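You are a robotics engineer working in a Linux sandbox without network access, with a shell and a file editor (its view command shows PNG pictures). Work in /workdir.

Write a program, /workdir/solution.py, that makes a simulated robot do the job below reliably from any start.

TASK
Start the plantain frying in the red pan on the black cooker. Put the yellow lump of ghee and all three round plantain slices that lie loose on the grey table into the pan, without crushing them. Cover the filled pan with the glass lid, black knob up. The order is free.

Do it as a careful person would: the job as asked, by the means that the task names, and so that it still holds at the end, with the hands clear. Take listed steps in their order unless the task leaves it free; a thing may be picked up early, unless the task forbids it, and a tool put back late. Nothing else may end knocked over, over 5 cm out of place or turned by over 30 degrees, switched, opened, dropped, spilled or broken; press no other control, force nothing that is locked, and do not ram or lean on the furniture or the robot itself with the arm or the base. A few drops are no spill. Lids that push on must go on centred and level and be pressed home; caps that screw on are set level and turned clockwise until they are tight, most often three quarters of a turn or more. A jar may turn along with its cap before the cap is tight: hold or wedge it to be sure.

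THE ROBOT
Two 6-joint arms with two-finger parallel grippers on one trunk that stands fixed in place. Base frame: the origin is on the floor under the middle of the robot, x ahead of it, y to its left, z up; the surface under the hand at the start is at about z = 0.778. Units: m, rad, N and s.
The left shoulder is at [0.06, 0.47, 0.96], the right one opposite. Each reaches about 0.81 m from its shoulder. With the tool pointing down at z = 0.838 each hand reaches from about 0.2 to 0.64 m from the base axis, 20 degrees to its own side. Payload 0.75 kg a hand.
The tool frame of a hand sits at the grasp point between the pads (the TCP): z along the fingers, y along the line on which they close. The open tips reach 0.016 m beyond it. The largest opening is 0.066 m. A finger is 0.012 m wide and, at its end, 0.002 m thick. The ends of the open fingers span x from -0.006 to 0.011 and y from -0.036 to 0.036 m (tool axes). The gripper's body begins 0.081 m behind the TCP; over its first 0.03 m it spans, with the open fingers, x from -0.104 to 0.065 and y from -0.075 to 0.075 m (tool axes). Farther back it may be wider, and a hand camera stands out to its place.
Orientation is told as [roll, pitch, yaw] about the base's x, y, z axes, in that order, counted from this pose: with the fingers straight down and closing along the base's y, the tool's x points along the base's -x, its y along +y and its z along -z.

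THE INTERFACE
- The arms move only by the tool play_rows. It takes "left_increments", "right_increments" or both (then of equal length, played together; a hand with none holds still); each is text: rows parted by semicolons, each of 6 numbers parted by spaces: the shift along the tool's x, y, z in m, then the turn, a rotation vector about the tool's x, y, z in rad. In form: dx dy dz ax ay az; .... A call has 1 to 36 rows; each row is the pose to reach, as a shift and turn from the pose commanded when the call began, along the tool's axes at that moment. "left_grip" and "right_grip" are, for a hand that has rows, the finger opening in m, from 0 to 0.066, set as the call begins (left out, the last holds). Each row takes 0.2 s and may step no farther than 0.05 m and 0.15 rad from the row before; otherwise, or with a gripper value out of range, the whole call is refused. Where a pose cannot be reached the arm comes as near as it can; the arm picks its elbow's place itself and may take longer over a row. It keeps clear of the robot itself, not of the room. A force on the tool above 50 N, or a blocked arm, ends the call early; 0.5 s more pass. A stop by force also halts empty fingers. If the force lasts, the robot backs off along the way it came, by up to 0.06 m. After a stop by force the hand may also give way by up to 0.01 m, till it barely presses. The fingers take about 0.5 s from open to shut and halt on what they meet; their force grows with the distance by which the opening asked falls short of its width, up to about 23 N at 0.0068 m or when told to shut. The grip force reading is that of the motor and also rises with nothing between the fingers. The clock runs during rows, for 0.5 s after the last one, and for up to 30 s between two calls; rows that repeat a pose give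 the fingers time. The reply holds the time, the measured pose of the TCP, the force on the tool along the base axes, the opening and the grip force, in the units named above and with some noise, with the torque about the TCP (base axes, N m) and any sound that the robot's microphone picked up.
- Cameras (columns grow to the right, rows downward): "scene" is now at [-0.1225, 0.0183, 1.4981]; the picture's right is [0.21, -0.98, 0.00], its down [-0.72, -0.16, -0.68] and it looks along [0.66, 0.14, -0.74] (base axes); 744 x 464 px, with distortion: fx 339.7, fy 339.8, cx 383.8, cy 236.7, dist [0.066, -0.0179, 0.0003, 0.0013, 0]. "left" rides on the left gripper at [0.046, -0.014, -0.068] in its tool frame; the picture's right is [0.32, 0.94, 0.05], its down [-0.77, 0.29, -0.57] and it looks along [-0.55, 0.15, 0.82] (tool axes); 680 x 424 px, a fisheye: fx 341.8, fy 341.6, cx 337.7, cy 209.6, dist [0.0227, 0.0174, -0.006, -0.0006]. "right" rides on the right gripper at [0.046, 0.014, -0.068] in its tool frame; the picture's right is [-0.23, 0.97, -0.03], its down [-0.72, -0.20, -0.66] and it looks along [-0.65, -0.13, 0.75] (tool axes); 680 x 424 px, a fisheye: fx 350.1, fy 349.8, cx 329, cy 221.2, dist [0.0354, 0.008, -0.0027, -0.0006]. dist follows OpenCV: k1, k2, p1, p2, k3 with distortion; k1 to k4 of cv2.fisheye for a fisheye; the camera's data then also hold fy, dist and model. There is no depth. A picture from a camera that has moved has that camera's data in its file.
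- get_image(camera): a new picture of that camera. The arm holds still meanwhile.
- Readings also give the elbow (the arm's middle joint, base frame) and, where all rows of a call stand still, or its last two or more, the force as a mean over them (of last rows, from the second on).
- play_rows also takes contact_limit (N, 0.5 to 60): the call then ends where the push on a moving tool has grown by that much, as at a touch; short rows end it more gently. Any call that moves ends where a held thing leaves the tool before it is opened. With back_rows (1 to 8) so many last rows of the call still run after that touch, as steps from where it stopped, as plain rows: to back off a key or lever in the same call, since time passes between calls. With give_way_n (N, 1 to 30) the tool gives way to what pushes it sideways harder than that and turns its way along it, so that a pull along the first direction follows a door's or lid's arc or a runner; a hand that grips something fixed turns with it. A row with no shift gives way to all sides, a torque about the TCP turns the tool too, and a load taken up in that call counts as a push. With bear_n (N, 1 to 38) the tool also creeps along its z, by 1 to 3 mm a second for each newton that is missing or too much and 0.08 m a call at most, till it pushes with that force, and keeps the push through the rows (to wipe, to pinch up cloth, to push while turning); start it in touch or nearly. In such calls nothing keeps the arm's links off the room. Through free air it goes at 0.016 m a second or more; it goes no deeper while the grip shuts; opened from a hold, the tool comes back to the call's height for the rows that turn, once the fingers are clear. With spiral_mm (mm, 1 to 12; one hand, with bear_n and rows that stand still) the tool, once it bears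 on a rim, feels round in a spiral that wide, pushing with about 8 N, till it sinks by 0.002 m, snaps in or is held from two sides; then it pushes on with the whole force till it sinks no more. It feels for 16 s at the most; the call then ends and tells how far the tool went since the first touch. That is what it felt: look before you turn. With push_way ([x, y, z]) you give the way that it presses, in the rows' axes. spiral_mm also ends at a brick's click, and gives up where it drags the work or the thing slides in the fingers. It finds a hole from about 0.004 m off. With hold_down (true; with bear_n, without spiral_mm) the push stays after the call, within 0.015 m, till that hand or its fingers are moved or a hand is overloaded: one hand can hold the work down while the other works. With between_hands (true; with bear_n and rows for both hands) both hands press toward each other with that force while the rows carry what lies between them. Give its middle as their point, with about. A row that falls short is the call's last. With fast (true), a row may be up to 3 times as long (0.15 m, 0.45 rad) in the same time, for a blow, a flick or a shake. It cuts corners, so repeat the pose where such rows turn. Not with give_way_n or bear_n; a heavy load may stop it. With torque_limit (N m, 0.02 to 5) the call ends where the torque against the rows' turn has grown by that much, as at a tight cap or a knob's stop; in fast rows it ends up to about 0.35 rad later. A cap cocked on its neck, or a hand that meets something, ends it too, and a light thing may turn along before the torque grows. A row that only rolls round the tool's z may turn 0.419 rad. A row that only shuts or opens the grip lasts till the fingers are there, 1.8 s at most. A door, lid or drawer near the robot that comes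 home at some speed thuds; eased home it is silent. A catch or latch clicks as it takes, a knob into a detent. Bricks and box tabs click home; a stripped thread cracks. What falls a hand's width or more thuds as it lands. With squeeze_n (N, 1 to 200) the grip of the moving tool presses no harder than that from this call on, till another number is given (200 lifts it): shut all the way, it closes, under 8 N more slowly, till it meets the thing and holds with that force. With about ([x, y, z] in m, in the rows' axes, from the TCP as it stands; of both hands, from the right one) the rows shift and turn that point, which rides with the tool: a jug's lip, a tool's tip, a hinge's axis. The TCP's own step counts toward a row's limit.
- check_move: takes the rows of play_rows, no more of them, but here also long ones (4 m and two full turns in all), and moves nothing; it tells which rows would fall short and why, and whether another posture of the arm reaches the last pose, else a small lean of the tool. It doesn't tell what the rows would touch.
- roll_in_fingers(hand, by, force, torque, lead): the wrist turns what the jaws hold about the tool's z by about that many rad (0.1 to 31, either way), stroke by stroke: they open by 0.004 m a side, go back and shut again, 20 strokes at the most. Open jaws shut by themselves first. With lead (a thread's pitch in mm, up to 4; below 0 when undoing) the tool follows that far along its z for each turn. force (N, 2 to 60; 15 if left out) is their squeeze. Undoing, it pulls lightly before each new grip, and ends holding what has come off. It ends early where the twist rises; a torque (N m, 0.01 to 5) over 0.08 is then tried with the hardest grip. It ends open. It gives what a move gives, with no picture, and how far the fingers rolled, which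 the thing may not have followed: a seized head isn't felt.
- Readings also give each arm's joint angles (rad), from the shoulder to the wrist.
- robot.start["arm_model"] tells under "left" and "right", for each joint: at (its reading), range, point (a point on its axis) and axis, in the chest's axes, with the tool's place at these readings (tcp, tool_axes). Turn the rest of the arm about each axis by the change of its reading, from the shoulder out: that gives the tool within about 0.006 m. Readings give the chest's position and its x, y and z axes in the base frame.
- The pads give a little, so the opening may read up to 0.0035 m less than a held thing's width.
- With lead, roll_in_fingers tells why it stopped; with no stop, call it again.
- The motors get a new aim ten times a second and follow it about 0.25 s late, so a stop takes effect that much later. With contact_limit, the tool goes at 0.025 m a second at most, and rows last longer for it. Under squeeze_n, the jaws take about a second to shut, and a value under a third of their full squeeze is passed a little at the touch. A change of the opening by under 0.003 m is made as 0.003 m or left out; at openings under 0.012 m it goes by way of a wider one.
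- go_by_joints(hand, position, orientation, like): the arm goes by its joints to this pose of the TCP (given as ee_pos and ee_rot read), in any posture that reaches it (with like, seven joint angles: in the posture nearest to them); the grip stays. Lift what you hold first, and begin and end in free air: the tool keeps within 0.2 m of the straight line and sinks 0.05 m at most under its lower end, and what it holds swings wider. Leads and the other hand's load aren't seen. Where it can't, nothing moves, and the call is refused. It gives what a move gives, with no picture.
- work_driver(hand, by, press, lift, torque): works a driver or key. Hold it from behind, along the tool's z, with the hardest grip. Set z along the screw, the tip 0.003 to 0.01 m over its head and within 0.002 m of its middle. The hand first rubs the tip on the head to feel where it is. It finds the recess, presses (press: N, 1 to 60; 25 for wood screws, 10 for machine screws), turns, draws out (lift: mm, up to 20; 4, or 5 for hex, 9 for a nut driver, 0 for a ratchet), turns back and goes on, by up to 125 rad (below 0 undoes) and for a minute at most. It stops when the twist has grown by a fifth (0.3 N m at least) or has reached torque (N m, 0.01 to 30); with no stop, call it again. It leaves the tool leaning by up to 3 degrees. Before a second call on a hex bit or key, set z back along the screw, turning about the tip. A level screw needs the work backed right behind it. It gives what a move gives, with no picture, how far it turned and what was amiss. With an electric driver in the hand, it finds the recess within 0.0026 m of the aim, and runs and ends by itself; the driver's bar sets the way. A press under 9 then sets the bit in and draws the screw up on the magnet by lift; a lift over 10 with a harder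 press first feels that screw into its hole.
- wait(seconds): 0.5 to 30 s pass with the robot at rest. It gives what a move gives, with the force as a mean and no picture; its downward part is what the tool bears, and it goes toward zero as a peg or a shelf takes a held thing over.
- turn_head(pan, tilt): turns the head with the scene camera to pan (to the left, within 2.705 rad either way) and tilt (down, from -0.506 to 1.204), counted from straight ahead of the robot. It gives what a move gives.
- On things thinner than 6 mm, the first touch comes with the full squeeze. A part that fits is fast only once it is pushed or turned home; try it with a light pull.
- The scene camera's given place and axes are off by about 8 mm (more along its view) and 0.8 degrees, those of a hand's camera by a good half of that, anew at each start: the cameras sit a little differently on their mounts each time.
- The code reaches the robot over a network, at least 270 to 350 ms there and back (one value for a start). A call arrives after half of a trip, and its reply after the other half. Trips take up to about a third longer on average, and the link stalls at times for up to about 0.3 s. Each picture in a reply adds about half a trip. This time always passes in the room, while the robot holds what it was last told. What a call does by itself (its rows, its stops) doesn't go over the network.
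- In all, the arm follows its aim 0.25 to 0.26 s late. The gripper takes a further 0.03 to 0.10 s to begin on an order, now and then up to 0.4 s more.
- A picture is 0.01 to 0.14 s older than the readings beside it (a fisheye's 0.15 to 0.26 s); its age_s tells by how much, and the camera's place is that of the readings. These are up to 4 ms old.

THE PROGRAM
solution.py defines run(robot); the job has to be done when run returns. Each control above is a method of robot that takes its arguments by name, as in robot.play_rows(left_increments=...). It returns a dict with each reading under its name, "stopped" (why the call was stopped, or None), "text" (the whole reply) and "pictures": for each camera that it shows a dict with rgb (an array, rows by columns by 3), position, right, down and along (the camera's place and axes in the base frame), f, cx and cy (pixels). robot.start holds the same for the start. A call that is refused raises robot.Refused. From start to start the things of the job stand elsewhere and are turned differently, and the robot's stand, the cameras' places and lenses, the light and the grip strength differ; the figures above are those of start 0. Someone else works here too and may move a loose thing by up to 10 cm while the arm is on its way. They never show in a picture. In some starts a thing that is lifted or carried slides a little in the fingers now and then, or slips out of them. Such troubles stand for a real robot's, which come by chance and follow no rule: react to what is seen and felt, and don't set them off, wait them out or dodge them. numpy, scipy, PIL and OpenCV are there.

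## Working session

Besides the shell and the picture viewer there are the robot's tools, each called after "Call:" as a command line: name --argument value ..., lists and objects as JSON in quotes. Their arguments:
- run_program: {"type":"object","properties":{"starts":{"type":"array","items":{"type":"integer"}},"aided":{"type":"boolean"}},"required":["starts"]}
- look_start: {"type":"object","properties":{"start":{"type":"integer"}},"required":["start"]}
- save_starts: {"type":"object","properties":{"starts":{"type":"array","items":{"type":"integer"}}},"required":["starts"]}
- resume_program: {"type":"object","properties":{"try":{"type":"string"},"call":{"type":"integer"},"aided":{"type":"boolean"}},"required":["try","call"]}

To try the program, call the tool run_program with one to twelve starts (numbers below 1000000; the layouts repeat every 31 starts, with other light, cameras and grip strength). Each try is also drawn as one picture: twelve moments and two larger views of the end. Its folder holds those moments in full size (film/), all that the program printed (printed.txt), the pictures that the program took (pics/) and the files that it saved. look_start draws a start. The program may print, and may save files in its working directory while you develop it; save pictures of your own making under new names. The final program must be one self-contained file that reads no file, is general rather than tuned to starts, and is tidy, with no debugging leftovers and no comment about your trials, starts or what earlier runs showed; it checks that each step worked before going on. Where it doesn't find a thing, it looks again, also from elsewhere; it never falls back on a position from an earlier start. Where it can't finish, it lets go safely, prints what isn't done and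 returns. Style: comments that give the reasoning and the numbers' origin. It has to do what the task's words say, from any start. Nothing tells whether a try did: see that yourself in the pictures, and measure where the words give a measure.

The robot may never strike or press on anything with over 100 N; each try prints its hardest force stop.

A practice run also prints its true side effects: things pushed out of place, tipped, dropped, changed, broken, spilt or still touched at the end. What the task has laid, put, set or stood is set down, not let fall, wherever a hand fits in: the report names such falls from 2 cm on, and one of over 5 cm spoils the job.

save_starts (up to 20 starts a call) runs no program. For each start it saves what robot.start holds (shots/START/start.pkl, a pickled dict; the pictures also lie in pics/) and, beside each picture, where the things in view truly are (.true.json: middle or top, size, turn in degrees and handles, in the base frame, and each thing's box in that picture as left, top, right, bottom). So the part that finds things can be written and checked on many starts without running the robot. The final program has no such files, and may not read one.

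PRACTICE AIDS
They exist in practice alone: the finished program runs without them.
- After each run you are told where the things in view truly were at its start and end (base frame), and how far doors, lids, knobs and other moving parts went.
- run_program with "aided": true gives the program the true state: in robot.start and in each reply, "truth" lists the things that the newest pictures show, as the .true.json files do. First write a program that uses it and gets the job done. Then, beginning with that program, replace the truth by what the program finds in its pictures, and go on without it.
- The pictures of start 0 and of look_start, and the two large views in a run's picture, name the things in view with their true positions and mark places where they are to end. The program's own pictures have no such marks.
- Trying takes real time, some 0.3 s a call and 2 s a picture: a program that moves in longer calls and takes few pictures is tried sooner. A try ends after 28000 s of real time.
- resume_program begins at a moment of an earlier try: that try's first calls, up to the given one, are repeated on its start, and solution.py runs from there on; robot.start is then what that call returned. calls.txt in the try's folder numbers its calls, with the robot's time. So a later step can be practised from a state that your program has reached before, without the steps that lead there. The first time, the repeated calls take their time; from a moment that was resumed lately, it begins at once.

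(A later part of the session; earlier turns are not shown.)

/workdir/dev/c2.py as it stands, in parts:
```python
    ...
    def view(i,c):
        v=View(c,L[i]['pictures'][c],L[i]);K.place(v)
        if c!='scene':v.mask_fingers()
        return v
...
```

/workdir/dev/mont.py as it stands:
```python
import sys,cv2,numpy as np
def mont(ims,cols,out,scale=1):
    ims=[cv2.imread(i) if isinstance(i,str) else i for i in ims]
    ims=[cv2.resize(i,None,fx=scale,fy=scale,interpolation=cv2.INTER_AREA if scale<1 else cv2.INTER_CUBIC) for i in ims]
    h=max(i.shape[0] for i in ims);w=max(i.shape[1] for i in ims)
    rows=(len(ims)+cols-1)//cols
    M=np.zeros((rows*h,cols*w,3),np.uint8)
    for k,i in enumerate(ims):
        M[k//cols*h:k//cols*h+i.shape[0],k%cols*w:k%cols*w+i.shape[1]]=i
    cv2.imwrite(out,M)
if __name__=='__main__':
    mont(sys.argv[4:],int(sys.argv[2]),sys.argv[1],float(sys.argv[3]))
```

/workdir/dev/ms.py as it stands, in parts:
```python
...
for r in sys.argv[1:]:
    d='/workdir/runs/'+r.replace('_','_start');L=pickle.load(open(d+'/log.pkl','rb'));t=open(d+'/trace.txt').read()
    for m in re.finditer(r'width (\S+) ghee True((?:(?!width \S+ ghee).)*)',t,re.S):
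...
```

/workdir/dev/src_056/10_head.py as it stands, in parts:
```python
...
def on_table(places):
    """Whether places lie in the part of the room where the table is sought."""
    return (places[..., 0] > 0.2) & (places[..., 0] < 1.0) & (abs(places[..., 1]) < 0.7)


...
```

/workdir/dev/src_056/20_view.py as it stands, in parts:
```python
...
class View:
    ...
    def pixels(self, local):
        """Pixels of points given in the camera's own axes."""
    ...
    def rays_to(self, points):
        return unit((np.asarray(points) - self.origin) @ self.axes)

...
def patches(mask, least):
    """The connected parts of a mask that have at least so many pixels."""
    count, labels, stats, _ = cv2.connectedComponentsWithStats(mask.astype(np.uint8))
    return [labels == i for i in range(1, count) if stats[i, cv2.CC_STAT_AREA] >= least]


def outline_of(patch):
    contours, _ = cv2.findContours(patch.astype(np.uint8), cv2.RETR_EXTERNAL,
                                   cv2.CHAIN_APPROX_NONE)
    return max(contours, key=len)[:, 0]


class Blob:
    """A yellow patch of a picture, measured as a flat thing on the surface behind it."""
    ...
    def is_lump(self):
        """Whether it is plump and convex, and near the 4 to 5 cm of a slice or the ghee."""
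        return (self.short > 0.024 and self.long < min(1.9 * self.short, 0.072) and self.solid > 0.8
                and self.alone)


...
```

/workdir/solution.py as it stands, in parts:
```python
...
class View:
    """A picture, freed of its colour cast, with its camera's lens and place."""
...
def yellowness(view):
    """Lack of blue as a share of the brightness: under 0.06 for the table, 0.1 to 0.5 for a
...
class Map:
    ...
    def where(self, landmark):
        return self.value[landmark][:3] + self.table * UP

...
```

View /workdir/dev/m1.png

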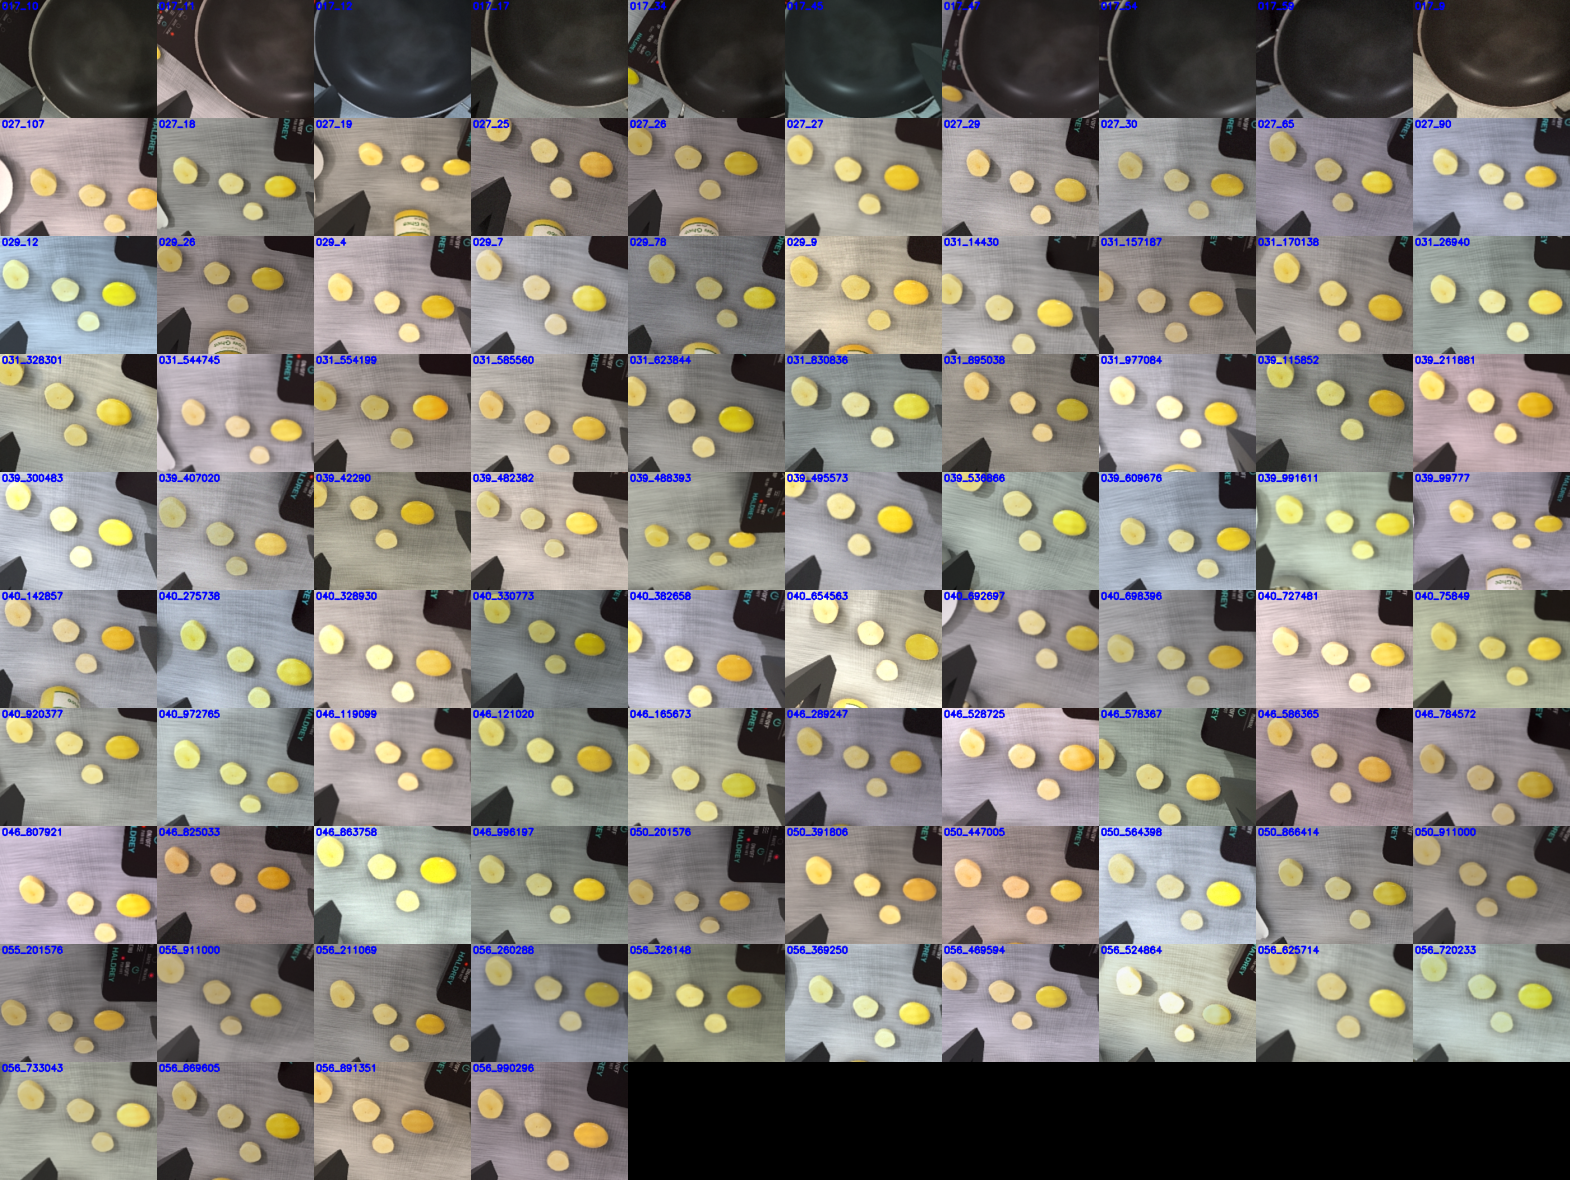

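```bash
cd /workdir && cat > dev/w1.py <<'E'
import sys,glob,json,numpy as np,cv2
sys.path.insert(0,'/workdir');sys.path.insert(0,'/workdir/dev')
import solution as S
from solution import *
from mont import mont
def load(f):
    p=json.load(open(f[:-4]+'.json'));p['rgb']=cv2.imread(f)[...,::-1]
    v=View('scene',p,None);v.raw=p['rgb'];return v
if __name__=='__main__':
    ims=[]
    for a in sys.argv[1:]:
        d,n=a.split(':');f=glob.glob('/workdir/runs/'+d.replace('_','_start')+'/pics/%03d_*.png'%int(n))[0]
        v=load(f);y=yellowness(v)
        r,g,b=cv2.split(cv2.GaussianBlur(v.rgb,(0,0),1.0));br=(r+g)/2
        o=np.zeros(y.shape+(3,),np.uint8)
        o[br>0.9*br.max()]=(120,0,0);o[br>0.95*br.max()]=(255,0,0)
        o[...,1]=np.where(y>0.065,np.clip(80+y*400,0,255),0)
        im=v.raw[...,::-1].copy();cv2.putText(im,a,(130,20),0,.6,(255,0,0),2)
        ims+=[im[:240,120:480],o[:240,120:480]]
    mont(ims,6,'/workdir/dev/m1.png',.72)
E
ls runs/040_start654563/pics runs/031_start977084/pics | grep png | head -14 | tr '\n' ' '
python dev/w1.py 056_524864:{21,24,29,34,39,43,48,52,233,246,252,259,166,17} 040_654563:{21,24} 039_300483:21 031_977084:21
```

```text
000_left.png 000_right.png 000_scene.png 003_left.png 007_right.png 009_scene.png 013_right.png 017_scene.png 020_right.png 026_right.png 029_right.png 035_right.png 040_right.png 045_right.png Traceback (most recent call last):
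  File "/workdir/dev/w1.py", line 12, in <module>
    d,n=a.split(':');f=glob.glob('/workdir/runs/'+d.replace('_','_start')+'/pics/%03d_*.png'%int(n))[0]
                       ~~~~~~~~~~~~~~~~~~~~~~~~~~~~~~~~~~~~~~~~~~~~~~~~~~~~~~~~~~~~~~~~~~~~~~~~~~~~~^^^
IndexError: list index out of range
```

View /workdir/dev/m1.png

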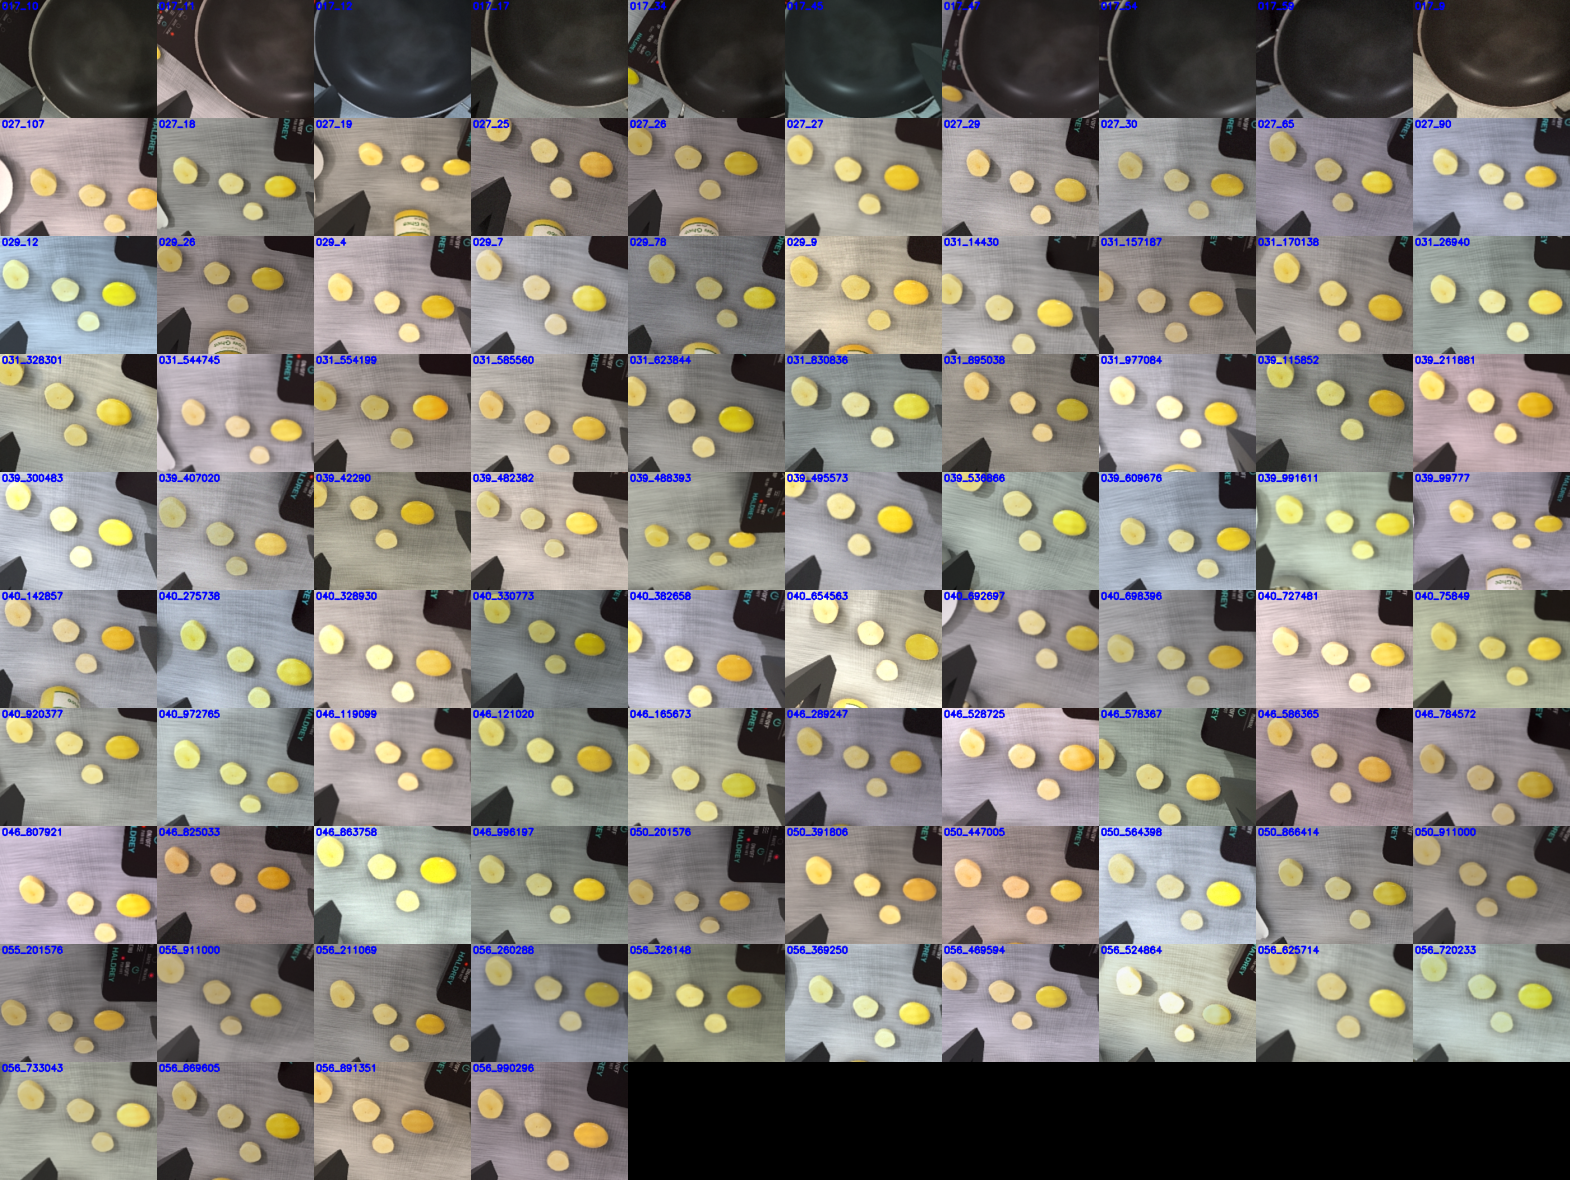

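```bash
cd /workdir && sed -i "s|f=glob.glob('/workdir/runs/'+d.replace('_','_start')+'/pics/%03d_\*.png'%int(n))\[0\]|f=min(glob.glob('/workdir/runs/'+d.replace('_','_start')+'/pics/*.png'),key=lambda f:abs(int(f.split('/')[-1][:3])-int(n)))|" dev/w1.py && python dev/w1.py 056_524864:{21,24,29,34,39,43,48,52,233,246,252,259,166,17} 040_654563:{21,24} 039_300483:21 031_977084:21
```

```text
(no output)
```

View /workdir/dev/m1.png

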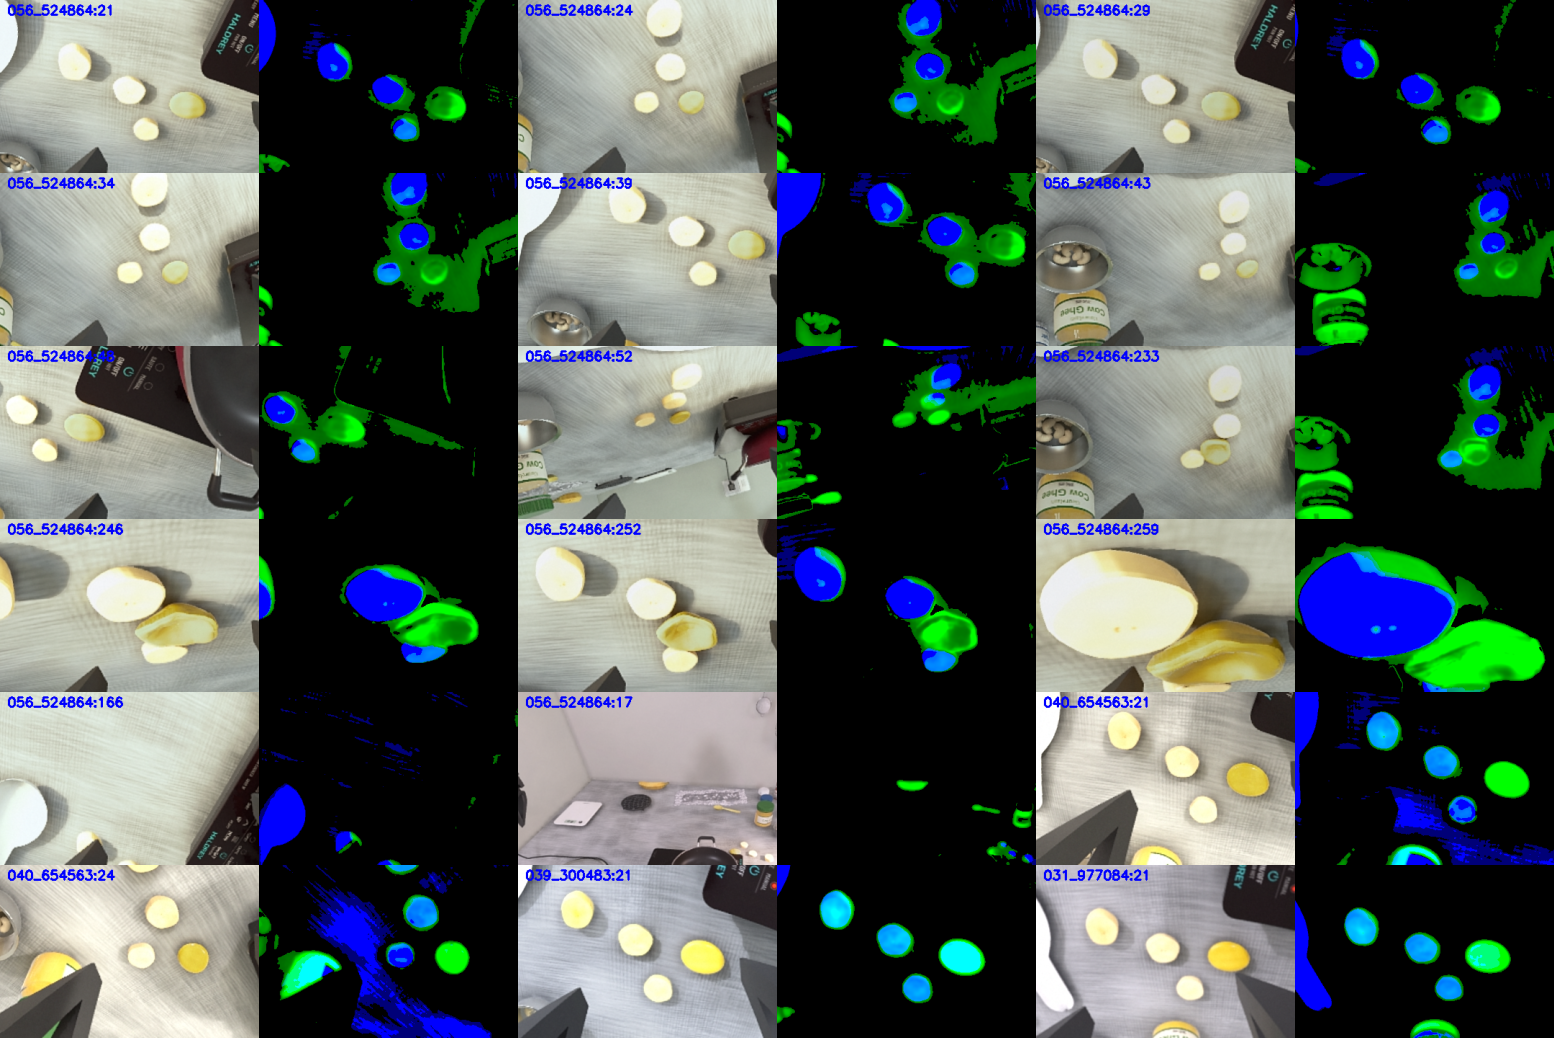

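```bash
cd /workdir && cat > dev/w2.py <<'E'
from w1 import *
old_y,old_f=S.yellowness,S.find_food
def new_y(view):
    red, green, blue = cv2.split(cv2.GaussianBlur(view.rgb, (0, 0), 1.0))
    bright = (red + green) / 2
    share = (bright - blue) / np.maximum(bright, 0.7)
    share *= (green > 0.55 * red) & (green < 1.25 * red) & (bright > 0.4)
    for patch in patches(bright > 0.95 * bright.max(), 150):
        edge = share[tuple(outline_of(cv2.dilate(patch.astype(np.uint8), np.ones((5, 5)))).T[::-1])]
        if np.median(edge) > 0.05 and patch.sum() > len(edge) ** 2 / 25:
            share[patch] = np.maximum(share[patch], 0.22)
    return share
def new_f(view,surface):
    yellow = new_y(view)
    yellow -= cv2.medianBlur(np.clip(1000 * yellow, 0, 100).astype(np.uint8), 151) / 1000
    view.yy=yellow
    blobs = []
    for patch in patches(yellow > 0.065, 15):
        cores = patches(patch & (yellow > 0.45 * np.percentile(yellow[patch], 75)), 15)
        blobs += [Blob(view, core, yellow, surface) for core in cores]
    return [blob for blob in blobs
            if blob.long < 0.1 and blob.short > 0.01 and blob.yellow > 0.085
            and on_table(blob.centre)]
surf=lambda v,r:('table',0.778)
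def pic(a):
    d,n=a.split(':');return min(glob.glob('/workdir/runs/'+d.replace('_','_start')+'/pics/*.png'),key=lambda f:abs(int(f.split('/')[-1][:3])-int(n)))
def draw(v,blobs,a):
    im=v.raw[...,::-1].copy();cv2.putText(im,a,(130,230),0,.6,(255,0,0),2)
    for b in blobs:
        px=v.pixels(v.rays_to(b.outline)).round().astype(np.int32)
        c=(0,160,0) if b.is_lump() else (0,0,255)
        cv2.polylines(im,[px],True,c,1);cv2.putText(im,'%.2f%s'%(b.yellow,'' if b.alone else 'A'),tuple(int(x) for x in px.max(0)),0,.45,c,1)
    return im
if __name__=='__main__':
    ims=[]
    for a in sys.argv[1:]:
        v=load(pic(a));bl=new_f(v,surf)
        o=np.zeros(v.yy.shape+(3,),np.uint8);o[...,1]=np.where(v.yy>0.065,np.clip(80+v.yy*400,0,255),0);o[...,2]=np.clip(v.yy*2000,0,130)*(v.yy<=.065)
        ims+=[draw(v,bl,a)[:240,120:480],o[:240,120:480]]
    mont(ims,6,'/workdir/dev/m1.png',.72)
E
cd dev; python w2.py 056_524864:{21,24,29,34,39,43,48,52,233,246,252,259,166,169} 040_654563:{21,24} 039_300483:21 031_977084:21
```

```text
(no output)
```

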